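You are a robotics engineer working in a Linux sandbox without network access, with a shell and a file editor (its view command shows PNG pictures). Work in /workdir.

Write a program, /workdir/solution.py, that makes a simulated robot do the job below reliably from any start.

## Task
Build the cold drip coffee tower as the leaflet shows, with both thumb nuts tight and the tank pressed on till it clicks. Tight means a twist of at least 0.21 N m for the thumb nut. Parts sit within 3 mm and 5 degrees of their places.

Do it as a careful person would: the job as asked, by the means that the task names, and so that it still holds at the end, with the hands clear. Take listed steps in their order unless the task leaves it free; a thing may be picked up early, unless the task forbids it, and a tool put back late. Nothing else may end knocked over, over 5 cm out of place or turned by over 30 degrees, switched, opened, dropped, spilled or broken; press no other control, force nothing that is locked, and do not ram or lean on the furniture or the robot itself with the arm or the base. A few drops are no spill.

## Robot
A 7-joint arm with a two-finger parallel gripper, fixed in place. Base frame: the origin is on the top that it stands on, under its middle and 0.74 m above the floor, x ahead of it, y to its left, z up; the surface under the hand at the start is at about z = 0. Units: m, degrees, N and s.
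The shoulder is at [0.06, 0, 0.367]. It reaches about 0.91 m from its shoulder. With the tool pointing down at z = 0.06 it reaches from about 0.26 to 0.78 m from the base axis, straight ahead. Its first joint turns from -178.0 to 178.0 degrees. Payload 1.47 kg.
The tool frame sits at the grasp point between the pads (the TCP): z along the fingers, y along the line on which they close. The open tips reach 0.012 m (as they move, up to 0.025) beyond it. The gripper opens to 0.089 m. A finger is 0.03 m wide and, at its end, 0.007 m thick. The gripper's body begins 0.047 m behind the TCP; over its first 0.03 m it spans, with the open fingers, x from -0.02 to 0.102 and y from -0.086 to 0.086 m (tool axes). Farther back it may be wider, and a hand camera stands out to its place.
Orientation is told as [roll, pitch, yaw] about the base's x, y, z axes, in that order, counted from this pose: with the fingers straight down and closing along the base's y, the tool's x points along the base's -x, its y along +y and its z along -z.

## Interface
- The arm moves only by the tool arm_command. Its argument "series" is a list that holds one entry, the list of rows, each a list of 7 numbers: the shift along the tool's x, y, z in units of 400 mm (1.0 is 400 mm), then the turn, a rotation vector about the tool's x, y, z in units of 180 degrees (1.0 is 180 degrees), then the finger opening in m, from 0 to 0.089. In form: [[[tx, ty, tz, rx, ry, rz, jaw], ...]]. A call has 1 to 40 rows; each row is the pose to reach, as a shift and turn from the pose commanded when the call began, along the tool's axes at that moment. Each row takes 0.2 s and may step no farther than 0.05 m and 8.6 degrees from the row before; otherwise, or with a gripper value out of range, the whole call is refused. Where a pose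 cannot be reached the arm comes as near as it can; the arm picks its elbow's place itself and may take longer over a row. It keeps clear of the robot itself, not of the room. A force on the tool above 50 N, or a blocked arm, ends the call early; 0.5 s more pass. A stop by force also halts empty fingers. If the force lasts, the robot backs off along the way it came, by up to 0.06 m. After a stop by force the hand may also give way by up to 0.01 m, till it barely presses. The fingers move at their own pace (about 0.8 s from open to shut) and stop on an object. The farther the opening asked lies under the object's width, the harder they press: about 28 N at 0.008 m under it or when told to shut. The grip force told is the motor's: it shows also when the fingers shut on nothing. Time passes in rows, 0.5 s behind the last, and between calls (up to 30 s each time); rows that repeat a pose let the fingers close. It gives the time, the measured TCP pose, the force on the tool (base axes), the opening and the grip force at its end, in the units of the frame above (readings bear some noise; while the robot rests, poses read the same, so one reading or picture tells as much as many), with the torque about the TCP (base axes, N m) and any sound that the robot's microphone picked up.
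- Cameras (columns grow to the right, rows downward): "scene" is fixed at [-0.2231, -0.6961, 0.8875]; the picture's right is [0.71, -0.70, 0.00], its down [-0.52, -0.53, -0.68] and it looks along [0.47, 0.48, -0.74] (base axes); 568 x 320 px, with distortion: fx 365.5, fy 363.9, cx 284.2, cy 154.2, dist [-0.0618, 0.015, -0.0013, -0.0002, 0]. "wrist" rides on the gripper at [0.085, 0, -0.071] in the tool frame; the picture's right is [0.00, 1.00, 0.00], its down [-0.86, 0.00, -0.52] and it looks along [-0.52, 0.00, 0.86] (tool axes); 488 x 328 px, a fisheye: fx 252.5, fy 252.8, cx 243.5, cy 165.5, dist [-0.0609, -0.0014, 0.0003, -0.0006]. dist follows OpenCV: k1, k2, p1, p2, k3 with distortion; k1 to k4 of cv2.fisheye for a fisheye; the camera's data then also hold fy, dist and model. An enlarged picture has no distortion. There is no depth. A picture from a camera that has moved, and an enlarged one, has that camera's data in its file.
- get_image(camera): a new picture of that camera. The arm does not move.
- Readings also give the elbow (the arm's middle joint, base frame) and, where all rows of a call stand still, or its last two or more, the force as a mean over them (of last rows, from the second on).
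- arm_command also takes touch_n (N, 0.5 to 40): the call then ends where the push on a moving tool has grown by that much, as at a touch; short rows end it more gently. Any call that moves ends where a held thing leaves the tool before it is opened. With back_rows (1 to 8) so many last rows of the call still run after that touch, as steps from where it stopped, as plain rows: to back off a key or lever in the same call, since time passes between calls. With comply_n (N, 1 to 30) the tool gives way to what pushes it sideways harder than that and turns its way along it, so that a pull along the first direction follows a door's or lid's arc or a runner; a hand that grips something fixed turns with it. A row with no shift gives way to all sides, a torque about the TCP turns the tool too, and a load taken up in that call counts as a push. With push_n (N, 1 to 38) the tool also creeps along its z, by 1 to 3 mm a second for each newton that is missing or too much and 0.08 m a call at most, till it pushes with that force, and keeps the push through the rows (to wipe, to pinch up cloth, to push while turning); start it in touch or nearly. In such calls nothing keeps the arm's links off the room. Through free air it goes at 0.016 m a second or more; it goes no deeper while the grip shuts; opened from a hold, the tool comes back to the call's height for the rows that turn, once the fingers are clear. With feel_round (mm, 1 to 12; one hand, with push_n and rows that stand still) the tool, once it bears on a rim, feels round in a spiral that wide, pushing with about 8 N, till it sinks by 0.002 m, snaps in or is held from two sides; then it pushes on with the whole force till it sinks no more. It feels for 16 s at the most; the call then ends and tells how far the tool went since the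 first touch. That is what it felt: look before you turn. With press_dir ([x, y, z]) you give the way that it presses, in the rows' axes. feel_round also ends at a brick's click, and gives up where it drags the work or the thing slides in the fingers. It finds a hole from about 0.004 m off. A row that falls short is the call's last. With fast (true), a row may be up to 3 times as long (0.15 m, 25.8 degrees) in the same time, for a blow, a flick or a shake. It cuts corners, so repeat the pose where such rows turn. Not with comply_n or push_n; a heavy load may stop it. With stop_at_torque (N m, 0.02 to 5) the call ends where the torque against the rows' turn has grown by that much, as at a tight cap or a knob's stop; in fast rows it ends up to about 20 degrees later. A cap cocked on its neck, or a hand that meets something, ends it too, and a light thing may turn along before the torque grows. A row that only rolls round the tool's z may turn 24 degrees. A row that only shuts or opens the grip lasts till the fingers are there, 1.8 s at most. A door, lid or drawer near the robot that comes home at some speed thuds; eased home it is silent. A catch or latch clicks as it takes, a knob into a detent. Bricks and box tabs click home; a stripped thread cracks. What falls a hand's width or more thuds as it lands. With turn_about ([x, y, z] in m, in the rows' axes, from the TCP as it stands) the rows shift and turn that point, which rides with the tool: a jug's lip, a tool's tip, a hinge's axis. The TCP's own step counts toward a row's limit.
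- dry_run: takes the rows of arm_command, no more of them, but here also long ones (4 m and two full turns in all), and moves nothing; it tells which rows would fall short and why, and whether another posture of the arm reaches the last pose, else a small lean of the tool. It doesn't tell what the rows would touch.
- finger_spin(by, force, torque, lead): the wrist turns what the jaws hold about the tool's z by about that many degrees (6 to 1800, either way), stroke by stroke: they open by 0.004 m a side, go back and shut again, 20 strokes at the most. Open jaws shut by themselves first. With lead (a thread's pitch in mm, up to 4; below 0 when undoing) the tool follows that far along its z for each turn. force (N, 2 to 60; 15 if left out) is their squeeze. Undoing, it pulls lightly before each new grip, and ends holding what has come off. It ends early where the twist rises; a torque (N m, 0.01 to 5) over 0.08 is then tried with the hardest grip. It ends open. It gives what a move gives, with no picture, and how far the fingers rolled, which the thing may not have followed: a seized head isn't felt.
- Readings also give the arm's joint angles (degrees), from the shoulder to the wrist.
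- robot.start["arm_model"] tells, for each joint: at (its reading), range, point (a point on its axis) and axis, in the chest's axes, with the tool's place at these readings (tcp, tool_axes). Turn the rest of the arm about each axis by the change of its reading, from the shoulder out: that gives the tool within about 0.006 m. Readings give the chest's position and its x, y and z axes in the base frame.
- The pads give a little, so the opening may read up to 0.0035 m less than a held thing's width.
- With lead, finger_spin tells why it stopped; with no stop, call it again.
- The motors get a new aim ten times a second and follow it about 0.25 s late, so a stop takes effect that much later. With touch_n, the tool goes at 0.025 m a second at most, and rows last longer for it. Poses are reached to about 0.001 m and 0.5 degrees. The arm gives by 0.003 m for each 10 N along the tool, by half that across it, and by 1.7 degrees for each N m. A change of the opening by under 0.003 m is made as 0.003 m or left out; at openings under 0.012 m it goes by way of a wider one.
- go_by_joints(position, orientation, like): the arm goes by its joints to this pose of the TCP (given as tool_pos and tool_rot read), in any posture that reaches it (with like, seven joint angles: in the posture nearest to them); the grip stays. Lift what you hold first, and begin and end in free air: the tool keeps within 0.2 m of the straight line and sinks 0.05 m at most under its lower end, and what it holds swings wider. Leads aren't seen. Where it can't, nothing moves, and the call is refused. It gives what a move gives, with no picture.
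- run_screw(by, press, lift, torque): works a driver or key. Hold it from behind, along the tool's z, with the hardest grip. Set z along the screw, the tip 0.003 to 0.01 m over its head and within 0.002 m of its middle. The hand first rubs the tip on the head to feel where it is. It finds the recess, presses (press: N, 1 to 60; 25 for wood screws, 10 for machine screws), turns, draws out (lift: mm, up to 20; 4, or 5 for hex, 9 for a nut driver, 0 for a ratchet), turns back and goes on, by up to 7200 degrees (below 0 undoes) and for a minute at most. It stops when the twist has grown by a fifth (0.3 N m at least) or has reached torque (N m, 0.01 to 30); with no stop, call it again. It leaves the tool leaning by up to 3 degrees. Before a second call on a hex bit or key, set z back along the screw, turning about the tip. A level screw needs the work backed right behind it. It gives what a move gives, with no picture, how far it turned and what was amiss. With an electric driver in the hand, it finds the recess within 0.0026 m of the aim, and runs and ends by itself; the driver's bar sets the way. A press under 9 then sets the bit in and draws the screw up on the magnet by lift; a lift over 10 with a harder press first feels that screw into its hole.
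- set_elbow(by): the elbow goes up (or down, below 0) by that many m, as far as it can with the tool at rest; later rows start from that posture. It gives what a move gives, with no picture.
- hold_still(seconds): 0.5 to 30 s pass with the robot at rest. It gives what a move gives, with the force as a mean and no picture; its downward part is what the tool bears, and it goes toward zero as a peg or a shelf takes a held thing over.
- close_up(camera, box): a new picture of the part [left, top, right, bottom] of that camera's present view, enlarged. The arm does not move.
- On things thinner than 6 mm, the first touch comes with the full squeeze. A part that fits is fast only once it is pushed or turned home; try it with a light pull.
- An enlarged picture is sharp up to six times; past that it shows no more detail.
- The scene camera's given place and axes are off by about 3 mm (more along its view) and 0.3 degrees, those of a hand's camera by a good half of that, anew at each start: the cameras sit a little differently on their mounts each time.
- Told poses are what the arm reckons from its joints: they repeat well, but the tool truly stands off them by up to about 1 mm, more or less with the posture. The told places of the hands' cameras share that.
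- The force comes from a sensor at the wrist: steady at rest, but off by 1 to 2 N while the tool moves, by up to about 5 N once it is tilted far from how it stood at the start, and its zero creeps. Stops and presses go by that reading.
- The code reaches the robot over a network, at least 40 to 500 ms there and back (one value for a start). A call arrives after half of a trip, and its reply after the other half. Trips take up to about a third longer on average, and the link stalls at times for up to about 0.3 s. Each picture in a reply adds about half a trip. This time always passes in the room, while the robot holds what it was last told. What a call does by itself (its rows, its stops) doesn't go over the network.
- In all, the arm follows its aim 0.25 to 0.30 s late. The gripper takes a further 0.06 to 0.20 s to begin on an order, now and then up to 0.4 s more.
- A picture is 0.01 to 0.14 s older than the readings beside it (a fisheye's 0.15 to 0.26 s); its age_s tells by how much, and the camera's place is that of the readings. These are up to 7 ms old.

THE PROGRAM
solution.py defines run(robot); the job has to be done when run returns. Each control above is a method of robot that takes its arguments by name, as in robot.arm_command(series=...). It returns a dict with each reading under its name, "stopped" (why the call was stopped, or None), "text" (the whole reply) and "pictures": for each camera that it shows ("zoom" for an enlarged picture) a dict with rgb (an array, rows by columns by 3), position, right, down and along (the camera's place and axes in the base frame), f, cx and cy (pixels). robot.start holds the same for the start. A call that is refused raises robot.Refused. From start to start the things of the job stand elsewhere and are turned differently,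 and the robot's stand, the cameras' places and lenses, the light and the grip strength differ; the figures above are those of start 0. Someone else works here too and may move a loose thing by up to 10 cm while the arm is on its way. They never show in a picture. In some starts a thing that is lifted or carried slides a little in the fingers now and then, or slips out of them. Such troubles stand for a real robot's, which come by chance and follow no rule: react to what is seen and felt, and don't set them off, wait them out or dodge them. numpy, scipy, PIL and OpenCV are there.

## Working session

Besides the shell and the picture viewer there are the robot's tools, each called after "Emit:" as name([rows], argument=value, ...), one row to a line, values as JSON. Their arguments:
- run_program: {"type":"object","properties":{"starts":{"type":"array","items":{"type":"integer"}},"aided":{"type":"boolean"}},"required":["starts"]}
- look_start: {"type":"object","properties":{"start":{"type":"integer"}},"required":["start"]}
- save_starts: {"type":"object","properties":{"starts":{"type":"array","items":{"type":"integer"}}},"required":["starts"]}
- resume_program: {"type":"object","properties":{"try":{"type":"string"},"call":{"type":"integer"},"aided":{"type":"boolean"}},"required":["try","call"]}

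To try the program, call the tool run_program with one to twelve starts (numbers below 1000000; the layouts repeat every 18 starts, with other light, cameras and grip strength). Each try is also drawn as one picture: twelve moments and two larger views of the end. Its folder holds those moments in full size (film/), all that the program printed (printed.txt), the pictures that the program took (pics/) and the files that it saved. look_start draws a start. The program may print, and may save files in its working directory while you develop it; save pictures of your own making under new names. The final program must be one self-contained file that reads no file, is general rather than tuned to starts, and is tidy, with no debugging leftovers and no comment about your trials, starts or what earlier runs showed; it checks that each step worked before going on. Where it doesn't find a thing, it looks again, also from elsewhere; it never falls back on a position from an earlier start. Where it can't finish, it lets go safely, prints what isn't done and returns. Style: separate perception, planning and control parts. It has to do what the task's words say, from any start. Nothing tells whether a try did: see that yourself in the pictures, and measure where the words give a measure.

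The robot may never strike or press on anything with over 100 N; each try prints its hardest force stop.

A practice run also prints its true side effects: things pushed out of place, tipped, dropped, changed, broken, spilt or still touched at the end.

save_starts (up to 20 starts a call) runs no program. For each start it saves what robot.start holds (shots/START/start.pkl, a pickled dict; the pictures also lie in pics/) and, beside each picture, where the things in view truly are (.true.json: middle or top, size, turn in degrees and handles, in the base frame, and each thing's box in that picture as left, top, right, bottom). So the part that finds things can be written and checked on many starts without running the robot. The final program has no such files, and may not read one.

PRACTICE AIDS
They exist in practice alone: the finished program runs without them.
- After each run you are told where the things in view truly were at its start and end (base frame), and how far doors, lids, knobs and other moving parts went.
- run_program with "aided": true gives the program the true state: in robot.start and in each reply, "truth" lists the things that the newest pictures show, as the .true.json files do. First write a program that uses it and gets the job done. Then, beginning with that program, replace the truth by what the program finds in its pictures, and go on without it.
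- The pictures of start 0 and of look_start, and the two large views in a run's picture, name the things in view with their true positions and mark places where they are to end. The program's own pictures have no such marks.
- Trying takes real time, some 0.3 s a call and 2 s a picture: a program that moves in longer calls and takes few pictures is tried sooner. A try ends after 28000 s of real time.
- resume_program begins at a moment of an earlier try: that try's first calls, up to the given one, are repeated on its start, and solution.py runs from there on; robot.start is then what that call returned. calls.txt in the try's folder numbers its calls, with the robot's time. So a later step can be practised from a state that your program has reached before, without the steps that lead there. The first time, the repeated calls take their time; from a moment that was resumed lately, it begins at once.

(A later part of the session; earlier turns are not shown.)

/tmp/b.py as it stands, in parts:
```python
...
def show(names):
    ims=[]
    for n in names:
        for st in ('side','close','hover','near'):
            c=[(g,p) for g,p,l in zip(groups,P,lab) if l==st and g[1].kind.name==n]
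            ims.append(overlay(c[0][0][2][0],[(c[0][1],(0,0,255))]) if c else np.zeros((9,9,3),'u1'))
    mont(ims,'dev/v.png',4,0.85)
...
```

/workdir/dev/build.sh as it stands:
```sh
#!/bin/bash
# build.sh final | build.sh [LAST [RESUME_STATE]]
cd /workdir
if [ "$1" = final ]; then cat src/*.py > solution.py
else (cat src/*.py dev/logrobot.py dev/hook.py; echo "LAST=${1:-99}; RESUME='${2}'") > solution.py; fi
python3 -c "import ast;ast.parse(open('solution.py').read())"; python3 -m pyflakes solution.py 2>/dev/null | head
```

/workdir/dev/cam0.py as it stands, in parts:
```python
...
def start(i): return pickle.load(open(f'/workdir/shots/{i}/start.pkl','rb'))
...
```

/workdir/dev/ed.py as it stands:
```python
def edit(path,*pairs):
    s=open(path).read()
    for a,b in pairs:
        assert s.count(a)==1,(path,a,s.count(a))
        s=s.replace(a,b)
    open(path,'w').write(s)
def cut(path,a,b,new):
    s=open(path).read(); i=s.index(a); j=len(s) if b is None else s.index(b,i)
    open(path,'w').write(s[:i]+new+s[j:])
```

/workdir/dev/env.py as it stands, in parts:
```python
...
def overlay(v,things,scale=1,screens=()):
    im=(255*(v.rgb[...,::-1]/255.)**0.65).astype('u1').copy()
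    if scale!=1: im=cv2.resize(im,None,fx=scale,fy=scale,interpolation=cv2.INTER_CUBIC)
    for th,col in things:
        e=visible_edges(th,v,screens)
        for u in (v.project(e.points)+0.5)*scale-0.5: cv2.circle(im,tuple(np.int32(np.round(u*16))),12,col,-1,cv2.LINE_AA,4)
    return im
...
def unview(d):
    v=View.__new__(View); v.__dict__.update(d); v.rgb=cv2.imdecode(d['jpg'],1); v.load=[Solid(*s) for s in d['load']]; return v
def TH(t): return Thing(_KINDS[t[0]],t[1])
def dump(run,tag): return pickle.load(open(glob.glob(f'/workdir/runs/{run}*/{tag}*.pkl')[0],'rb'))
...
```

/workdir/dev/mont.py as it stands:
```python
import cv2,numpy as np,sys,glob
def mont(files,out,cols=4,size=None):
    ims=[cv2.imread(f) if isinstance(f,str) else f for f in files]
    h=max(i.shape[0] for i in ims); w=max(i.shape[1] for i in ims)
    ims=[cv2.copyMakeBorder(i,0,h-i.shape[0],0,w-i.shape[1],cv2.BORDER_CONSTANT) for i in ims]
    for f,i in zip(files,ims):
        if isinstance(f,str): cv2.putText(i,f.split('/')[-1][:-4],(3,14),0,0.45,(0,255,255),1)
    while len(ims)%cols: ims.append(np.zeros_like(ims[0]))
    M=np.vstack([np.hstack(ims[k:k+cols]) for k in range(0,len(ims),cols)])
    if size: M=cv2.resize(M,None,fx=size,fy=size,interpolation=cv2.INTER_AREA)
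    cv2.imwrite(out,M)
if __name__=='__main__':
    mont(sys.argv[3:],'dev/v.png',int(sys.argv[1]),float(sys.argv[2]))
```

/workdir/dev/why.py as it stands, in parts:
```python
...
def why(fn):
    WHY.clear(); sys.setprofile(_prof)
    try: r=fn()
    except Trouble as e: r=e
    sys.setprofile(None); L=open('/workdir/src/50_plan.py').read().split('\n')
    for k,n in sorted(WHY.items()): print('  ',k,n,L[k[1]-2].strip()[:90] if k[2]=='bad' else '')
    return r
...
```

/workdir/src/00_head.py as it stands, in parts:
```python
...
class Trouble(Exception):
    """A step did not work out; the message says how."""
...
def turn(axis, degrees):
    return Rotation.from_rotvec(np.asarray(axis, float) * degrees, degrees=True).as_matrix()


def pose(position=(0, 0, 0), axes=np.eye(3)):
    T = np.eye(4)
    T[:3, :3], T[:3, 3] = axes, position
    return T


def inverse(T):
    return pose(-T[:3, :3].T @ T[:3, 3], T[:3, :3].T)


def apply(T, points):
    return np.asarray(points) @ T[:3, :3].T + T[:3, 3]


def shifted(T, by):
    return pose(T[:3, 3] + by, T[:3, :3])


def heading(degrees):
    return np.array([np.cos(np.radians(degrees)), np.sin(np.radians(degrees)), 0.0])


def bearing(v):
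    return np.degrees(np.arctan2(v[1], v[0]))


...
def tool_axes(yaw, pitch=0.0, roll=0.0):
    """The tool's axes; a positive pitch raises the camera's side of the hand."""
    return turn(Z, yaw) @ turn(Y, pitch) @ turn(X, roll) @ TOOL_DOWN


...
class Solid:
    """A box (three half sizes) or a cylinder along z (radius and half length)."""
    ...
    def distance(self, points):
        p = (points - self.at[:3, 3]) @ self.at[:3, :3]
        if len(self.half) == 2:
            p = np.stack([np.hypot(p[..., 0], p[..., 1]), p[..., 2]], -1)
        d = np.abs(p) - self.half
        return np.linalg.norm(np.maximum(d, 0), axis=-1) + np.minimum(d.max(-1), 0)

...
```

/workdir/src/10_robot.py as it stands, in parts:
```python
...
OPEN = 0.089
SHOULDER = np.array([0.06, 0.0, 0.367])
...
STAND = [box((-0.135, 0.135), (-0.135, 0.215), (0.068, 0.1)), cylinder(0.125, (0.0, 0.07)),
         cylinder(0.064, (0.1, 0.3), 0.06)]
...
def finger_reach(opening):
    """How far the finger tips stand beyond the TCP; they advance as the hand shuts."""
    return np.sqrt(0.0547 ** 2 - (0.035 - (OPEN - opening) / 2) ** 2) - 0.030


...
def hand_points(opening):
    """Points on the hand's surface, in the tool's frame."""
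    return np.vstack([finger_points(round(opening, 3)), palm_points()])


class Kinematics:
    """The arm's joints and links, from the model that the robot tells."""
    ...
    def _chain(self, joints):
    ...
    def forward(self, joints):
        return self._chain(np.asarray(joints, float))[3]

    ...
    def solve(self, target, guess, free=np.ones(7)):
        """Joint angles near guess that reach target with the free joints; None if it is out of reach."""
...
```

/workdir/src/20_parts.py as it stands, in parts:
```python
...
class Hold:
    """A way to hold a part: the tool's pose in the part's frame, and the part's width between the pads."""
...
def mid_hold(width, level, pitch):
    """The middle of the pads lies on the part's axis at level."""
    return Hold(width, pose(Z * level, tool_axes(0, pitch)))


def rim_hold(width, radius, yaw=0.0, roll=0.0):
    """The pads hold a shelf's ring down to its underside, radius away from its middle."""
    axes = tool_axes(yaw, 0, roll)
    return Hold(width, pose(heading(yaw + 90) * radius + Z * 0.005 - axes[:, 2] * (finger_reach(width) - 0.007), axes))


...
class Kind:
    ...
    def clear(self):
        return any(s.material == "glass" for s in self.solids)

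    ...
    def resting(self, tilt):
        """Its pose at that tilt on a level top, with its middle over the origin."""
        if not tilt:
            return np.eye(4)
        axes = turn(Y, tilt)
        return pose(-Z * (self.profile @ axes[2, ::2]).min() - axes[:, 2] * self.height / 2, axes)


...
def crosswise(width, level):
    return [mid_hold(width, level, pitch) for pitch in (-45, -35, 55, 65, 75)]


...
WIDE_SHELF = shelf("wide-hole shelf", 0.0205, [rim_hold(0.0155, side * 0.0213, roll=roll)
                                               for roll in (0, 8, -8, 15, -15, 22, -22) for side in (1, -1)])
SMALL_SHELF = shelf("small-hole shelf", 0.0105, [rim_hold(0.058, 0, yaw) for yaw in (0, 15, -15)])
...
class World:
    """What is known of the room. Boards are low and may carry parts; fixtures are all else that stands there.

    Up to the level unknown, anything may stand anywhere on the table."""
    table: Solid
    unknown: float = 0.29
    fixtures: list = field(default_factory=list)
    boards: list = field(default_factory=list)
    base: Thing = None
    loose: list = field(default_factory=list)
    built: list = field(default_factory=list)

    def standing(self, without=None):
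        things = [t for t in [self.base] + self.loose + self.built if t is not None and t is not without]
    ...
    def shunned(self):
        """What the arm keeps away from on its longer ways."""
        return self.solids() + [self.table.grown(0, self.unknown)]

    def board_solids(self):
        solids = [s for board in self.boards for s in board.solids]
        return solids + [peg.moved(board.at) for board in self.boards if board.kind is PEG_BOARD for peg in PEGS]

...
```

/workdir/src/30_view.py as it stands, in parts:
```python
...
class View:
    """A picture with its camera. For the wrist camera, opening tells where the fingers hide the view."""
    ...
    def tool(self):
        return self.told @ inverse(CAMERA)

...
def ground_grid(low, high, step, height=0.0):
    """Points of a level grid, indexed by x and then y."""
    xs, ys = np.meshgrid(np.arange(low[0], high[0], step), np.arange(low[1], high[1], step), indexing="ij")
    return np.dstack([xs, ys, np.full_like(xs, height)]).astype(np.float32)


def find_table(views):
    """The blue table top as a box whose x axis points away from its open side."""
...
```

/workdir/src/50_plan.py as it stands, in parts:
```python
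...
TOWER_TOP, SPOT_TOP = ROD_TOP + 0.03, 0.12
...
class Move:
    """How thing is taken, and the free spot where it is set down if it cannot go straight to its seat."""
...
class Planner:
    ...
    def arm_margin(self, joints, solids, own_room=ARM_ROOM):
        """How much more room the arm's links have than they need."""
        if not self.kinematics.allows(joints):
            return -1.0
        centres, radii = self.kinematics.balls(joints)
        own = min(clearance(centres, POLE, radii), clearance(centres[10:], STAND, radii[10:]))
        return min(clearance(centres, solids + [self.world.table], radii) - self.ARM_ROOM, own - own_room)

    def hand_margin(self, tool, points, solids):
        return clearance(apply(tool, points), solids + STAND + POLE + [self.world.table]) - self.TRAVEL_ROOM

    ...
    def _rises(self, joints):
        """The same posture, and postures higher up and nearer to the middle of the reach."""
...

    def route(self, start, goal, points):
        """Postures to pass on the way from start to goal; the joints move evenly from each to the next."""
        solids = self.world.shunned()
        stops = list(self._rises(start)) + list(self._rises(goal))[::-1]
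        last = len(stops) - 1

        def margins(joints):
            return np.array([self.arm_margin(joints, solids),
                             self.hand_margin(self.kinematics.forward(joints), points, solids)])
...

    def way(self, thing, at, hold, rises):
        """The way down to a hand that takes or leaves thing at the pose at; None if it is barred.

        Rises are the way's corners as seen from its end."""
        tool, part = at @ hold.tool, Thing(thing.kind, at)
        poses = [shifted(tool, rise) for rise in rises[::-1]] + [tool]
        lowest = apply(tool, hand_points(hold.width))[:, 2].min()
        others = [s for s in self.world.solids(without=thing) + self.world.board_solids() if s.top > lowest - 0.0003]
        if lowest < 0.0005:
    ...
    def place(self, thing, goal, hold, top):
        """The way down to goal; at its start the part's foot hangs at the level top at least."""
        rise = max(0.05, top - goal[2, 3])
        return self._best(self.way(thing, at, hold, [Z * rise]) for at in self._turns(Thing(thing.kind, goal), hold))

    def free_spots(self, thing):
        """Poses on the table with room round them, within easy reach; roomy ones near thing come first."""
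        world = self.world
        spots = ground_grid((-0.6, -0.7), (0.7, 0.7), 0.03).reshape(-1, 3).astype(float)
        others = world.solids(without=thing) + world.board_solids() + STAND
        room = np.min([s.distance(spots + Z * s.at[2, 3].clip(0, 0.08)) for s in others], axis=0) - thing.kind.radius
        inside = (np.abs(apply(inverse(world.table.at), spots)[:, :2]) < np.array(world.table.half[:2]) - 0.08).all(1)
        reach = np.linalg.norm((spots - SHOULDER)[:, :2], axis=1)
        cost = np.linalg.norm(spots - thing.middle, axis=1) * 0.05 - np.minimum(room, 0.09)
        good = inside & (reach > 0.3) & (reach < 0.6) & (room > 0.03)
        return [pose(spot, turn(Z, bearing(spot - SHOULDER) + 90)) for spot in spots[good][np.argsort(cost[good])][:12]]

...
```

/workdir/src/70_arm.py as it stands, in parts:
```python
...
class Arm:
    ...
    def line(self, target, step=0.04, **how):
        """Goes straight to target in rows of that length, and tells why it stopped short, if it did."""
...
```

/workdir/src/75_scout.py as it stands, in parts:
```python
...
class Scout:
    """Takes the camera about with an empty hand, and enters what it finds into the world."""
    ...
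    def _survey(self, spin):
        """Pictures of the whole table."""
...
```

View /workdir/dev/v.png

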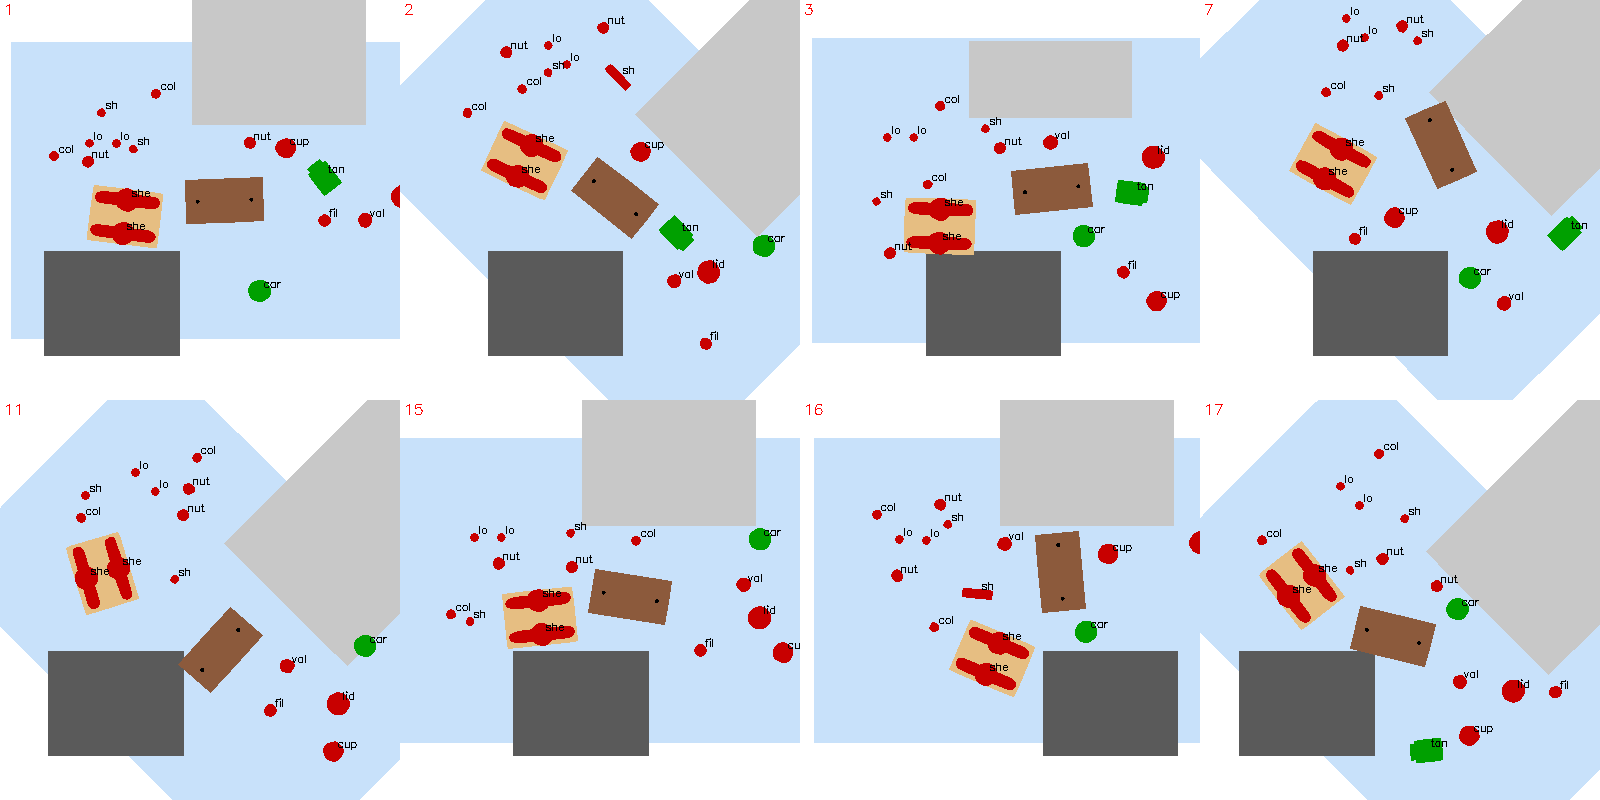

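```bash
cd /workdir && export OMP_NUM_THREADS=1 OPENBLAS_NUM_THREADS=1 && python3 - <<'E'
import sys; sys.path.insert(0,'/workdir/dev')
from ed import *
P='/workdir/src/20_parts.py'
edit(P,('''    axes = tool_axes(yaw, 0, roll)
    return Hold(width, pose(heading(yaw + 90) * radius + Z * 0.005 - axes[:, 2] * (finger_reach(width) - 0.007), axes))''',
'''    axes, depth = tool_axes(yaw, 0, roll), 0.004 + 0.00015 * abs(roll)
    return Hold(width, pose(heading(yaw + 90) * radius + Z * 0.005 - axes[:, 2] * (finger_reach(width) - depth), axes))'''),
('''    return [mid_hold(width, level, pitch) for pitch in (-45, -35, 55, 65, 75)]''',
'''    """Holds for a part that lies on its side: the pads stay clear of the top under it."""
    holds = []
    for pitch in (-45, -35, 55, 65, 75, 90, -90):
        axes = tool_axes(0, pitch)
        depth = finger_reach(width) * abs(axes[0, 2]) + 0.0155 * abs(axes[0, 0])
        back = max(0, depth + 0.002 - width / 2) * np.sign(axes[0, 2])
        holds.append(Hold(width, pose((-back, 0, level), axes)))
    return holds'''),
('(0, 8, -8, 15, -15, 22, -22)','(0, 8, -8, 15, -15, 22, -22, 30, -30)'))
P='/workdir/src/50_plan.py'
cut(P,'    def route(self','    def way(self','''    def _chain(self, stops, points, leeway):
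        """The shortest chain of stops from the first to the last that leaves enough room; None if there is none."""
        solids, last = self.world.shunned(), len(stops) - 1

        def margins(joints):
            return leeway + np.array([self.arm_margin(joints, solids),
                                      self.hand_margin(self.kinematics.forward(joints), points, solids)])

        first_lack, last_lack = (np.maximum(0.002 - margins(end), 0) for end in (stops[0], stops[last]))
        free = {k for k in range(1, last) if margins(stops[k]).min() > 0} | {last}

        def passable(a, b):
            count = int(np.ceil(np.abs((stops[b] - stops[a]) * (1, 1, 1, 1, 0.5, 0.5, 0.3)).max() / 2.5)) + 1
            for share in sorted(np.linspace(0, 1, count + 1)[1:], key=lambda s: abs(s - 0.5)):
                excused = np.maximum(first_lack * (a == 0) * (1 - share ** 2),
                                     last_lack * (b == last) * (1 - (1 - share) ** 2))
                if (margins(stops[a] + share * (stops[b] - stops[a])) + excused).min() < 0:
                    return False
            return True

        queue, reached = [(0.0, [0])], set()
        while queue:
            cost, path = heapq.heappop(queue)
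            if path[-1] in reached or len(path) > 1 and not passable(*path[-2:]):
                continue
            if path[-1] == last:
                return [stops[k] for k in path[1:]]
            reached.add(path[-1])
            for k in free - reached:
                heapq.heappush(queue, (cost + 40 + np.abs(stops[k] - stops[path[-1]])[:6].max(), path + [k]))
        return None

    def route(self, start, goal, points):
        """Postures to pass on the way from start to goal; the joints move evenly from each to the next."""
        stops = list(self._rises(start)) + list(self._rises(goal))[::-1]
        chance = np.random.default_rng(0)
        for leeway, count in (((0, 0), 0), ((0.005, 0.012), 0), ((0.005, 0.012), 100)):
            detours = [stops[k] + chance.normal(size=7) * chance.uniform(4, 20) for k in chance.integers(len(stops), size=count)]
            chain = self._chain(stops[:1] + detours + stops[1:], points, np.array(leeway))
            if chain:
                return chain
        raise Trouble("there is no free way for the arm")

''')
cut(P,'    def free_spots',None,'''    def free_spots(self, thing, tilt):
        """Poses at that tilt on the table, with room round them and in easy reach; roomy ones near thing come first."""
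        world = self.world
        spots = ground_grid((-0.6, -0.7), (0.7, 0.7), 0.04).reshape(-1, 3).astype(float)
        others = world.solids(without=thing) + world.board_solids() + STAND
        room = np.min([s.distance(spots + Z * s.at[2, 3].clip(0, 0.08)) - 0.03 * (s.top > 0.15) for s in others], axis=0)
        room -= max(thing.kind.radius, thing.kind.height / 2 * bool(tilt))
        inside = (np.abs(apply(inverse(world.table.at), spots)[:, :2]) < np.array(world.table.half[:2]) - 0.08).all(1)
        reach = np.linalg.norm((spots - SHOULDER)[:, :2], axis=1)
        cost = np.linalg.norm(spots - thing.middle, axis=1) * 0.05 - np.minimum(room, 0.09)
        good = inside & (reach > 0.3) & (reach < 0.6) & (room > 0.025)
        return [pose(spot, turn(Z, bearing(spot - SHOULDER) + spin)) @ thing.kind.resting(tilt)
                for spot in spots[good][np.argsort(cost[good])][:10] for spin in ((0, 180, 90, -90) if tilt else (90,))]

    def spot_for(self, thing, hold, later=(), tilt=0):
        """A free spot where thing can be set down with hold, and be taken again with one of the later holds."""
        for spot in self.free_spots(thing, tilt):
            if self.place(thing, spot, hold, SPOT_TOP):
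                at, thing.at = thing.at, spot
                good = not later or any(self.pick(thing, other) for other in later)
                thing.at = at
                if good:
                    return spot
        return None

    def _aside(self, thing, later=()):
        """A move that stands thing up on a free spot, or failing that, lays it where it can be stood up."""
        kind = thing.kind
        stance = min(kind.stances, key=lambda tilt: abs(tilt - thing.tilt))
        for tilt, wanted in ((0, later), (stance, [hold for hold in kind.fetching if hold.tool[2, 2] < -0.5]))[:1 + bool(stance)]:
            for hold in (*kind.fitting, *kind.fetching):
                pick = self.pick(thing, hold)
                spot = pick and self.spot_for(thing, hold, wanted, tilt)
                if spot is not None:
                    return Move(thing, hold, pick, spot)
        return None

    def move(self, things, seat):
        """The next move that brings one of the things to seat: straight, by way of a free spot, or by clearing the way."""
        kind = things[0].kind
        holds = []
        for hold in kind.fitting:
            if self.place(things[0], seat, hold, TOWER_TOP):
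                holds.append(hold)
                for thing in things:
                    pick = self.pick(thing, hold)
                    if pick:
                        return Move(thing, hold, pick)
        if not holds:
            raise Trouble(f"the hand cannot bring the {kind.name} to its place")
        neighbours = sorted(set(self.world.loose) - set(things), key=lambda t: np.linalg.norm(t.middle - things[0].middle))
        moves = itertools.chain((self._aside(thing, holds) for thing in things),
                                (self._aside(t) for t in neighbours if np.linalg.norm(t.middle - things[0].middle) < 0.13))
        move = next(filter(None, moves), None)
        if move is None:
            raise Trouble(f"the hand cannot get at the {kind.name}")
        return move
''')
E
python3 dev/plan_test.py 3 2; dev/build.sh
```

```text
3 31s wide-ho h15 6/36 | tank* h14 5/60 | tank* h5 58/60
2 47s carafe* h3 8/31 | grounds h1 18/13 | short s* h8 45/60 | tank* h14 16/60 | tank* h11 53/56
```

Emit:
run_program(starts=[23], aided=true)

```text
start 23: the program ran to its end; ended at 1 s after 1 calls; force stops 0; side effects: none; picture: runs/014_start23/film.png
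truly, at the start (base frame, m): drip tower base middle [0.27, -0.159, 0.122], turned -104.0 degrees; long sleeve middle [0.419, 0.279, 0.063], turned -88.0 degrees; short sleeve middle [0.347, -0.007, 0.038], turned -119.0 degrees; rod collar middle [0.433, 0.355, 0.004], turned -101.0 degrees; long sleeve middle [0.422, 0.209, 0.063], turned -88.0 degrees; short sleeve middle [0.626, 0.169, 0.038], turned 79.0 degrees; rod collar middle [0.363, 0.292, 0.014], turned -48.0 degrees; wide hole shelf middle [0.17, 0.092, 0.025], turned -75.0 degrees; small hole shelf middle [0.255, 0.115, 0.025], turned -75.0 degrees; small carafe middle [0.42, -0.273, 0.037], turned -174.0 degrees; grounds cup middle [0.09, -0.247, 0.033], turned 4.0 degrees; stem filter middle [0.061, -0.419, 0.038], turned -17.0 degrees; drip valve middle [0.319, -0.35, 0.02], turned -82.0 degrees; tank lid middle [0.259, -0.572, 0.015], turned -156.0 degrees; thumb nut middle [0.407, -0.007, 0.008], turned -65.0 degrees; thumb nut middle [0.203, 0.279, 0.008], turned -171.0 degrees
truly, at the end (base frame, m): drip tower base middle [0.27, -0.159, 0.122], turned -104.0 degrees; long sleeve middle [0.419, 0.279, 0.063], turned -88.0 degrees; short sleeve middle [0.347, -0.007, 0.038], turned -119.0 degrees; rod collar middle [0.433, 0.355, 0.004], turned -101.0 degrees; long sleeve middle [0.422, 0.209, 0.063], turned -88.0 degrees; short sleeve middle [0.626, 0.169, 0.038], turned 79.0 degrees; rod collar middle [0.363, 0.292, 0.014], turned -48.0 degrees; wide hole shelf middle [0.17, 0.092, 0.025], turned -75.0 degrees; small hole shelf middle [0.255, 0.115, 0.025], turned -75.0 degrees; small carafe middle [0.42, -0.273, 0.037], turned -174.0 degrees; grounds cup middle [0.09, -0.247, 0.033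], turned 4.0 degrees; stem filter middle [0.061, -0.419, 0.038], turned -17.0 degrees; drip valve middle [0.319, -0.35, 0.02], turned -82.0 degrees; tank lid middle [0.259, -0.572, 0.015], turned -156.0 degrees; thumb nut middle [0.407, -0.007, 0.008], turned -65.0 degrees; thumb nut middle [0.203, 0.279, 0.008], turned -171.0 degrees
ile "solution.py", line 2093, in run
    try: _run(_R)
         ~~~~^^^^
  File "solution.py", line 1988, in run
    builder.scout.explore()
    ~~~~~~~~~~~~~~~~~~~~~^^
  File "solution.py", line 1597, in explore
    self.camera.learn_tint(views)
    ~~~~~~~~~~~~~~~~~~~~~~^^^^^^^
  File "solution.py", line 1114, in learn_tint
    self.tint = table_tint(views)
                ~~~~~~~~~~^^^^^^^
  File "solution.py", line 929, in table_tint
    ratios = np.concatenate([-np.diff(view.levels, axis=2)[view.rgb[..., 2] > 70][::7] for view in views])
ValueError: need at least one array to concatenate
```

```bash
cd /workdir && export OMP_NUM_THREADS=1 OPENBLAS_NUM_THREADS=1 && sed -i 's/unknown: float = 0.29/unknown: float = 0.27/' src/20_parts.py && cat > /tmp/s.py <<'E'
# offline smoke test of explore with a mock robot that replays survey pictures
exec(open('/workdir/dev/env.py').read())
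import time
for i in range(18):
    s=start(i); P=s['pictures']; w=World(find_table([View(P['scene']),View(P['wrist'],OPEN)])); pl=Planner(Kinematics(s),w)
    class A: pass
    sc=Scout(A(),A(),pl); got=[]; sc._pictures=lambda ps:got.extend(ps)
    out=[]
    for spin in (0,70):
        got.clear(); sc._survey(spin); qs=sorted([q for q in got if q is not None],key=lambda q:q[0]+q[2]); out.append(len(qs))
        if spin==0:
            T=pose(s['tool_pos'],tool_axes(*s['tool_rot'][::-1])); q=pl.kinematics.solve(shifted(T,Z*max(0,0.36-T[2,3])),s['joint angles']); bad=0
            for g in qs[:2]:
                try: pl.route(q,g,hand_points(OPEN)[::3]); q=g
                except Trouble: bad+=1
            out.append('bad%d'%bad)
    print(i,out,end='; ',flush=True)
E
time python3 /tmp/s.py; dev/build.sh
```

```text
0 [10, 'bad0', 10]; 1 [10, 'bad0', 10]; 2 [10, 'bad0', 10]; 3 [10, 'bad0', 10]; 4 [10, 'bad0', 10]; 5 [10, 'bad0', 10]; 6 [10, 'bad0', 10]; 7 [10, 'bad0', 10]; 8 [10, 'bad0', 10]; 9 [10, 'bad0', 10]; 10 [10, 'bad0', 10]; 11 [10, 'bad0', 10]; 12 [10, 'bad0', 10]; 13 [10, 'bad0', 10]; 14 [10, 'bad0', 10]; 15 [10, 'bad0', 10]; 16 [10, 'bad0', 10]; 17 [10, 'bad0', 10]; 
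real	0m23.155s
user	0m22.582s
sys	0m0.133s
```

Emit:
run_program(starts=[23], aided=true)

```text
start 23: the program ran to its end; ended at 826 s after 379 calls; force stops 0; side effects: none; picture: runs/015_start23/film.png
truly, at the start (base frame, m): drip tower base middle [0.27, -0.159, 0.122], turned -104.0 degrees; long sleeve middle [0.419, 0.279, 0.063], turned -88.0 degrees; short sleeve middle [0.347, -0.007, 0.038], turned -119.0 degrees; rod collar middle [0.433, 0.355, 0.004], turned -101.0 degrees; long sleeve middle [0.422, 0.209, 0.063], turned -88.0 degrees; short sleeve middle [0.626, 0.169, 0.038], turned 79.0 degrees; rod collar middle [0.363, 0.292, 0.014], turned -48.0 degrees; wide hole shelf middle [0.17, 0.092, 0.025], turned -75.0 degrees; small hole shelf middle [0.255, 0.115, 0.025], turned -75.0 degrees; small carafe middle [0.42, -0.273, 0.037], turned -174.0 degrees; grounds cup middle [0.09, -0.247, 0.033], turned 4.0 degrees; stem filter middle [0.061, -0.419, 0.038], turned -17.0 degrees; drip valve middle [0.319, -0.35, 0.02], turned -82.0 degrees; tank lid middle [0.259, -0.572, 0.015], turned -156.0 degrees; thumb nut middle [0.407, -0.007, 0.008], turned -65.0 degrees; thumb nut middle [0.203, 0.279, 0.008], turned -171.0 degrees
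truly, at the end (base frame, m): drip tower base middle [0.257, -0.164, 0.122], turned -103.0 degrees; long sleeve middle [0.121, -0.541, 0.053], turned -151.0 degrees; short sleeve middle [0.347, -0.007, 0.038], turned -119.0 degrees; rod collar middle [0.433, 0.355, 0.004], turned -101.0 degrees; long sleeve middle [0.202, -0.383, 0.053], turned -137.0 degrees; short sleeve middle [0.626, 0.169, 0.038], turned 79.0 degrees; rod collar middle [0.363, 0.292, 0.014], turned -49.0 degrees; wide hole shelf middle [0.17, 0.092, 0.025], turned -75.0 degrees; small hole shelf middle [0.255, 0.115, 0.025], turned -75.0 degrees; small carafe middle [0.42, -0.273, 0.037], turned -174.0 degrees; grounds cup middle [0.09, -0.247, 0.033], turned 4.0 degrees; stem filter middle [0.061, -0.419, 0.038], turned -17.0 degrees; drip valve middle [0.319, -0.35, 0.02], turned -82.0 degrees; thumb nut middle [0.407, -0.007, 0.008], turned -65.0 degrees; thumb nut middle [0.203, 0.279, 0.008], turned -171.0 degrees; water tank middle [0.321, -0.461, 0.028], turned 162.0 degrees
Trying again: the long sleeve is not where it was.
Trying again: the long sleeve does not go onto its seat.
Trying again: the long sleeve does not go onto its seat.
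Trying again: the long sleeve does not go onto its seat.
Trying again: the base is not where it was.
tion.py", line 1035, in _candidates
    for tilt in tilts for seed in self._seeds(kind, tilt, count)]
                                  ~~~~~~~~~~~^^^^^^^^^^^^^^^^^^^
  File "solution.py", line 1016, in _seeds
    scores = np.array([np.mean([cv2.filter2D(self._layer(*key), -1, kernel, borderType=cv2.BORDER_CONSTANT)
                                             ~~~~~~~~~~~^^^^^^
  File "solution.py", line 1007, in _layer
    self.layers[level] = dict(zip(self.views[0].materials, total[:-1] / (total[-1] + 0.5)))
                                  ~~~~~~~~~~^^^
IndexError: list index out of range
```

```bash
cd /workdir && grep '^#' runs/015_start23/log.txt | cut -c1-210 | sed -n '1,62p'
```

```text
# guess 1.0s 1 False leaflet [576.6, -122.6, 1.1] t0.0 y90.9 
# guess 0.9s 1 False base [271.4, -157.5, 121.4] t0.0 y76.0 
# calib [ 0.7519 -0.018  -1.4126] [-0.0086 -0.0226 -0.0334] base [270.2, -159.2, 121.3] t0.0 y75.7
# guess 1.1s 2 False peg board [389.6, 173.7, 4.8] t0.0 y91.8; shelf rest [209.9, 104.8, 10.1] t0.0 y105.1 
# guess 8.4s 16 False wide-hole shelf [255.2, 117.6, 24.9] t0.0 y105.4; small-hole shelf [169.2, 94.5, 25.0] t0.0 y105.0; lid [259.3, -573.2, 14.4] t0.0 y0.0; grounds cup [91.5, -247.6, 33.0] t0.0 y-0.0; tank [
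# d002 identify 1.4s [62.0, -420.0, 38.0] stem filter [61.1, -419.9, 37.8] t0.0 y-0.0 ev0.90
# d003 identify 1.9s [92.0, -248.0, 33.0] grounds cup [91.3, -247.6, 31.9] t0.4 y0.0 ev0.92
# d004 identify 1.5s [259.0, -573.0, 14.0] lid [259.3, -571.7, 13.5] t0.1 y-0.0 ev0.92; long sleeve [277.4, -584.5, 52.5] t0.2 y0.0 ev0.68; short sleeve [250.7, -589.8, 37.5] t0.0 y0.0 ev0.67
# d005 identify 1.6s [321.0, -461.0, 28.0] tank [320.7, -461.5, 28.3] t89.9 y-19.3 ev0.66
# d006 identify 1.1s [320.0, -350.0, 20.0] drip valve [319.4, -349.7, 19.6] t0.1 y-0.0 ev0.97
# d007 identify 1.1s [422.0, -272.0, 37.0] carafe [420.7, -272.8, 37.2] t0.2 y-0.0 ev0.58
# d008 identify 1.2s [408.0, -6.0, 7.0] thumb nut [407.5, -7.4, 7.3] t0.0 y-0.0 ev0.96
# d009 identify 1.6s [345.0, -4.0, 37.0] short sleeve [346.4, -6.6, 36.9] t0.2 y-0.0 ev0.99
# d010 identify 1.7s [255.0, 118.0, 25.0] small-hole shelf [256.0, 115.9, 24.7] t0.1 y105.2 ev0.98
# d011 identify 1.2s [627.0, 168.0, 38.0] short sleeve [626.3, 169.1, 37.6] t0.0 y0.0 ev1.00
# d012 identify 1.3s [422.0, 209.0, 62.0] long sleeve [421.5, 208.9, 62.3] t0.0 y-0.0 ev1.00
# d013 identify 1.3s [420.0, 280.0, 62.0] long sleeve [419.4, 279.0, 62.2] t0.1 y0.0 ev0.99
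# d014 identify 1.0s [435.0, 356.0, 4.0] collar [434.3, 355.2, 3.8] t0.0 y0.0 ev0.96
# d015 identify 1.2s [364.0, 295.0, 14.0] collar [363.2, 292.2, 13.7] t0.0 y0.0 ev0.93
# d016 identify 1.8s [169.0, 94.0, 25.0] wide-hole shelf [170.3, 91.7, 24.6] t0.2 y105.1 ev0.95; collar [132.2, 112.5, 24.0] t0.0 y0.0 ev0.67
# d017 identify 1.1s [203.0, 281.0, 8.0] thumb nut [203.9, 278.8, 7.2] t0.0 y-0.0 ev0.96
# === STEP 0 long sleeve call 89
# move 0.6s long sleeve [277.4, -584.5, 52.5] t0.2 y0.0 hold 0 room 5.5 spot None
# d018 _sight REJECT ev0.17 len0.20 d [0.3, -0.8, -0.0] 0.0deg long sleeve [277.6, -585.3, 52.4] t0.2 y0.0 
# RECOVER Astray the long sleeve is not where it was
# guess 0.2s 1 False lid [259.4, -572.1, 14.4] t0.0 y0.0 d019
# d020 identify 1.5s [259.0, -572.0, 14.0] lid [259.4, -571.8, 13.7] t0.2 y0.0 ev0.92; short sleeve [277.4, -580.9, 37.5] t0.2 y0.0 ev0.73
# move 0.3s long sleeve [421.5, 208.9, 62.3] t0.0 y-0.0 hold 0 room 16.9 spot None
# d021 _sight OK ev1.00 len0.21 d [0.4, -0.9, -0.5] 0.2deg long sleeve [421.9, 208.0, 61.8] t0.2 y-0.0  TRUE [('long sleeve', [0.422, 0.209, 0.063], 0)]
# d022 _sight OK ev0.95 len0.24 d [-0.3, 0.3, 0.0] 0.5deg long sleeve [421.6, 208.2, 61.8] t0.3 y-0.1  TRUE [('long sleeve', [0.422, 0.209, 0.063], 0)]
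# d023 take OK ev0.99 len0.18 d [-0.6, -0.2, -0.1] 0.3deg long sleeve [421.0, 208.0, 61.6] t0.2 y179.9  TRUE [('long sleeve', [0.422, 0.208, 0.063], 0)]
# d024 _in_hand OK ev1.00 len0.18 d [0.0, -0.0, -0.0] 0.1deg long sleeve [421.0, 208.0, 61.6] t0.2 y179.9  TRUE [('long sleeve', [0.422, 0.208, 0.063], 0)]
# d025 _in_hand OK ev0.91 len0.18 d [-0.3, -0.4, 0.3] 0.3deg long sleeve [421.3, 207.3, 181.9] t0.4 y179.9  TRUE [('long sleeve', [0.422, 0.208, 0.183], 0)]
# in hand [59.7, 0.5, 60.4] [-0.712, 0.001, -0.702]
# d026 _sight_base OK ev0.86 len1.06 d [0.2, -1.1, -0.2] 0.3deg base [270.3, -160.3, 121.1] t0.4 y75.8  TRUE [('drip tower base', [0.27, -0.159, 0.122], 0)]
# d027 _sight_seat OK ev0.88 len0.29 d [0.0, 0.5, -0.5] 0.0deg base [270.3, -159.8, 120.5] t0.4 y75.8  TRUE [('drip tower base', [0.27, -0.159, 0.122], 0)]
# d028 _in_hand OK ev0.94 len0.19 d [0.9, 0.2, -0.2] 1.2deg long sleeve [292.1, -215.5, 325.1] t1.3 y105.7  TRUE [('long sleeve', [0.292, -0.216, 0.326], 0)]
# in hand [60.6, 0.3, 59.8] [-0.724, -0.014, -0.689]
# insert False [-5.8, 1.7, -0.7]
# d029 _sight_seat OK ev0.69 len0.29 d [0.9, -0.8, -0.4] 0.3deg base [271.2, -161.1, 120.6] t0.3 y76.1  TRUE [('drip tower base', [0.268, -0.161, 0.122], 0)]
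# d030 _in_hand OK ev0.95 len0.18 d [-0.1, -0.5, 0.4] 0.3deg long sleeve [284.7, -216.8, 325.4] t0.5 y104.6  TRUE [('long sleeve', [0.285, -0.217, 0.326], 0)]
# in hand [60.7, 0.3, 59.1] [-0.726, -0.01, -0.687]
# insert False [-0.3, -9.5, 216.9]
# d031 _sight_seat OK ev0.75 len0.29 d [0.7, -0.6, -0.2] 0.2deg base [271.0, -160.9, 120.8] t0.3 y76.0  TRUE [('drip tower base', [0.268, -0.161, 0.122], 0)]
# d032 _in_hand OK ev0.77 len0.17 d [-0.5, 2.1, -0.4] 0.8deg long sleeve [290.3, -226.5, 322.4] t0.9 y105.7  TRUE [('long sleeve', [0.29, -0.228, 0.327], 6)]
# d033 check OK ev0.86 len0.19 d [0.0, -0.1, -0.1] 0.2deg long sleeve [289.5, -223.9, 314.1] t7.3 y105.8  TRUE [('long sleeve', [0.29, -0.228, 0.327], 6)]
# in hand [59.0, -0.0, 73.0] [-0.637, -0.005, -0.771]
# insert False [3.0, 5.3, 203.7]
# RECOVER Trouble the long sleeve does not go onto its seat
# d034 _in_hand OK ev0.73 len0.18 d [-0.6, 0.9, -0.3] 0.4deg long sleeve [199.5, -379.1, 172.5] t0.4 y110.0  TRUE [('long sleeve', [0.202, -0.386, 0.191], 5)]
# in hand [58.7, 0.5, 73.5] [-0.643, -0.008, -0.766]
# move 0.3s long sleeve [419.4, 279.0, 62.2] t0.1 y0.0 hold 0 room 47.6 spot None
# d035 _sight OK ev1.00 len0.21 d [0.5, -0.7, -0.2] 0.2deg long sleeve [419.9, 278.3, 62.0] t0.2 y0.0  TRUE [('long sleeve', [0.419, 0.279, 0.063], 0)]
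# d036 _sight OK ev0.98 len0.24 d [-0.5, -0.2, -0.2] 0.3deg long sleeve [419.4, 278.1, 61.8] t0.2 y-0.0  TRUE [('long sleeve', [0.419, 0.279, 0.063], 0)]
# d037 take OK ev0.97 len0.18 d [-0.1, -0.4, -0.1] 0.2deg long sleeve [419.4, 277.6, 61.7] t0.4 y-150.0  TRUE [('long sleeve', [0.419, 0.278, 0.063], 1)]
# d038 _in_hand OK ev0.97 len0.18 d [0.0, 0.1, -0.1] 0.3deg long sleeve [419.4, 277.7, 61.6] t0.6 y-150.0  TRUE [('long sleeve', [0.419, 0.278, 0.063], 1)]
# d039 _in_hand OK ev0.90 len0.18 d [-0.2, -0.0, -0.1] 0.3deg long sleeve [418.7, 277.4, 181.8] t0.4 y-150.0  TRUE [('long sleeve', [0.419, 0.278, 0.183], 1)]
# in hand [59.5, 0.6, 61.1] [-0.711, -0.004, -0.704]
# d040 _sight_base OK ev0.84 len1.03 d [2.0, -2.1, -0.4] 0.7deg base [272.3, -162.4, 120.7] t0.4 y75.1  TRUE [('drip tower base', [0.268, -0.161, 0.122], 0)]
# d041 _sight_seat OK ev0.82 len0.29 d [-0.2, -0.3, 0.0] 0.0deg base [272.2, -162.7, 120.7] t0.3 y75.1  TRUE [('drip tower base', [0.268, -0.161, 0.122], 0)]
# d042 _in_hand OK ev0.96 len0.18 d [0.5, 0.0, 0.5] 1.0deg long sleeve [292.5, -217.4, 325.9] t0.8 y105.8  TRUE [('long sleeve', [0.292, -0.218, 0.327], 0)]
# in hand [59.9, 0.5, 59.9] [-0.724, -0.013, -0.689]
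```

```bash
cd /workdir && cat > dev/lg.sh <<'E'
#!/bin/bash
# lg.sh run from to : compact view of log lines between two markers
awk -v a="$2" -v b="$3" 'index($0,a){p=1} p{print} p&&index($0,b)&&!index($0,a){exit}' /workdir/runs/$1*/log.txt | grep -v "close_up\|get_image\|hold_still" | sed -E "s/arm_command //; s/'series': //; s/\[[0-9]+\] //; s/(\[[^]]*\] [0-9.]+ -?[0-9.]+) \[[^]]*\]/\1/; s/the force on the tool changed by as much as was asked; the commanded pose now lies on the row's line.*/TOUCH/; s/'position'.*'like': [^}]*//; s/ TRUE.*', \[/ T[/; s/\.0([],])/\1/g; s/, /,/g" | cut -c1-${4:-260}
E
chmod +x dev/lg.sh; dev/lg.sh 015 d028 d030 420
```

```text
# d028 _in_hand OK ev0.94 len0.19 d [0.9,0.2,-0.2] 1.2deg long sleeve [292.1,-215.5,325.1] t1.3 y105.7  T[0.292,-0.216,0.326],0)]
# in hand [60.6,0.3,59.8] [-0.724,-0.014,-0.689]
139 {'2 rows->[1,41.4,-0.6,0.6,-1,-0.6,9]'} 203.7 [0.2527,-0.2288,0.3575] [-1.3,-46.7,106.7] [0.7,0,-0.2] [0.11,0.07,0.09] 0.0209 25.7 
140 {'1 rows->[17.5,0.3,16.6,0,0,0,9]','touch_n': 4} 205.4 [0.2528,-0.2296,0.3337] [-1.3,-46.6,106.7] [0.7,-0.2,-0.2] [0.14,0.05,0.07] 0.0209 25.8 
141 {'8 rows->[8,0.2,7.6,0,0,0,9]','touch_n': 4} 207.7 [0.2528,-0.2293,0.3223] [-1.3,-46.6,106.7] [0.9,-0.4,0.3] [0.11,0.06,0.1] 0.0209 25.9 
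142 {'6 rows->[149.2,2.9,142.1,0,0,0,9]','touch_n': 4} 210.8 [0.2528,-0.2287,0.2701] [-1.4,-46.8,106.9] [1.1,2.2,-0.3] [0.2,0.05,0.08] 0.0209 26.0 stopped in row 2: TOUCH
143 {'6 rows->[0,0,0,0,0,0,9]','push_n': 8,'press_dir': [0.724,0.014,0.689],'feel_round': 3} 223.5 [0.2531,-0.2282,0.2088] [-1,-46.3,106.7] [1.2,5.4,2] [0.08,0.06,0.08] 0.0209 26.0 mean force: [1.39,4.06,1.67]
144 {'3 rows->[66.7,1.1,63.7,0,0,0,9]','touch_n': 4} 225.0 [0.253,-0.228,0.1987] [-1,-46.3,106.6] [1.8,2.7,0] [0.14,0.12,0.06] 0.0209 25.6 stopped in row 1: TOUCH
145 {'6 rows->[0,0,0,0,0,0,9]','push_n': 8,'press_dir': [0.723,0.012,0.691],'feel_round': 3} 237.7 [0.2533,-0.2283,0.1372] [-1,-46.3,106.6] [1.7,3,1.8] [0.2,0.2,0.08] 0.0209 26.1 mean force: [1.55,3.23,1.35]
146 {'1 rows->[14.9,0.2,14.3,0,0,0,9]','touch_n': 4} 238.8 [0.2532,-0.2283,0.1342] [-1,-46.3,106.6] [1.6,2.7,-0.7] [0.09,0.08,0.08] 0.0209 25.2 stopped in row 1: TOUCH
147 {'6 rows->[0,0,0,0,0,0,9]','push_n': 8,'press_dir': [0.723,0.012,0.691],'feel_round': 3} 260.8 [0.2468,-0.2277,0.1059] [0,-46.6,104.6] [0.7,-0.2,0.7] [0.11,0.09,0.09] 0.0209 26.0 mean force: [0.81,1.23,5.76] | the tool went since the first touch: [-0.0065,0.0007,-0.0005] | stopped in row 6: it sank and bears again,or is held from two sides; the commanded pose is now the measured one
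# insert False [-5.8,1.7,-0.7]
148 {'7 rows->[-183,0,-173,0,0,0,9]'} 263.1 [0.2467,-0.2279,0.3583] [-0.1,-46.7,104.6] [0.8,-0.2,-0.4] [0.14,0.08,0.08] 0.0209 25.6 
149 {'2 rows->[0,40,0,0,0,0,9]'} 264.2 [0.2078,-0.237,0.3575] [-0.1,-46.7,104.6] [0.7,0.1,-0.2] [0.1,0.06,0.07] 0.0209 25.8 
152 {'2 rows->[0,-80,0,0,0,0,9]'} 267.5 [0.2845,-0.2181,0.3576] [-0.1,-46.7,104.6] [0.7,0.1,-0.4] [0.12,0.06,0.09] 0.0209 26.4 
# d029 _sight_seat OK ev0.69 len0.29 d [0.9,-0.8,-0.4] 0.3deg base [271.2,-161.1,120.6] t0.3 y76.1  T[0.268,-0.161,0.122],0)]
# d030 _in_hand OK ev0.95 len0.18 d [-0.1,-0.5,0.4] 0.3deg long sleeve [284.7,-216.8,325.4] t0.5 y104.6  T[0.285,-0.217,0.326],0)]
```

```bash
cd /workdir && cat > dev/show.py <<'E'
# show.py run tag [tag..] : overlays (green fit, red prior) of dumped fits
exec(open('/workdir/dev/env.py').read())
ims=[]; run=sys.argv[1]
for tag in sys.argv[2:]:
    if tag.startswith('0'): run=tag; continue
    d=dump(run,tag); scr=[Solid(*s) for s in d.get('screens',[])]
    things=[(TH(d['fit']),(0,255,0))] if 'fit' in d else [(TH(t),(0,255,0)) for t in d['found']]
    for v in d['views'][:int(os.environ.get('NV',4))]:
        im=overlay(unview(v),things,1,scr); k=380/max(im.shape[:2]); im=cv2.resize(im,None,fx=k,fy=k,interpolation=cv2.INTER_AREA)
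        im=np.pad(im,((0,380-im.shape[0]),(0,380-im.shape[1]),(0,0))); cv2.putText(im,tag,(2,12),0,0.45,(0,0,255),1); ims.append(im)
mont(ims,'dev/v.png',min(4,len(ims)),1.0)
E
export OMP_NUM_THREADS=1 OPENBLAS_NUM_THREADS=1; python3 dev/show.py 015 d040 d041 d027 d029; grep '^#' runs/015_start23/log.txt | sed -n '63,70p' | cut -c1-200
```

```text
# insert False [6.5, -5.7, 159.9]
# d043 _sight_seat OK ev0.80 len0.29 d [0.1, -0.7, -0.6] 0.1deg base [272.4, -163.0, 120.1] t0.3 y75.2  TRUE [('drip tower base', [0.267, -0.161, 0.122], 0)]
# d044 _in_hand OK ev0.94 len0.17 d [0.0, 0.1, 0.3] 0.4deg long sleeve [297.9, -222.5, 325.8] t1.3 y109.2  TRUE [('long sleeve', [0.298, -0.223, 0.326], 2)]
# in hand [60.0, 0.5, 59.2] [-0.733, -0.013, -0.68]
# insert False [5.6, -6.0, 160.5]
# d045 _sight_seat OK ev0.77 len0.29 d [0.4, 0.0, -0.2] 0.1deg base [272.7, -162.4, 120.5] t0.4 y75.2  TRUE [('drip tower base', [0.267, -0.161, 0.122], 0)]
# d046 _in_hand OK ev0.94 len0.17 d [0.3, 0.0, 0.1] 0.1deg long sleeve [297.7, -225.4, 325.0] t1.6 y105.6  TRUE [('long sleeve', [0.298, -0.226, 0.326], 2)]
# in hand [60.0, 0.1, 59.0] [-0.736, -0.011, -0.677]
```

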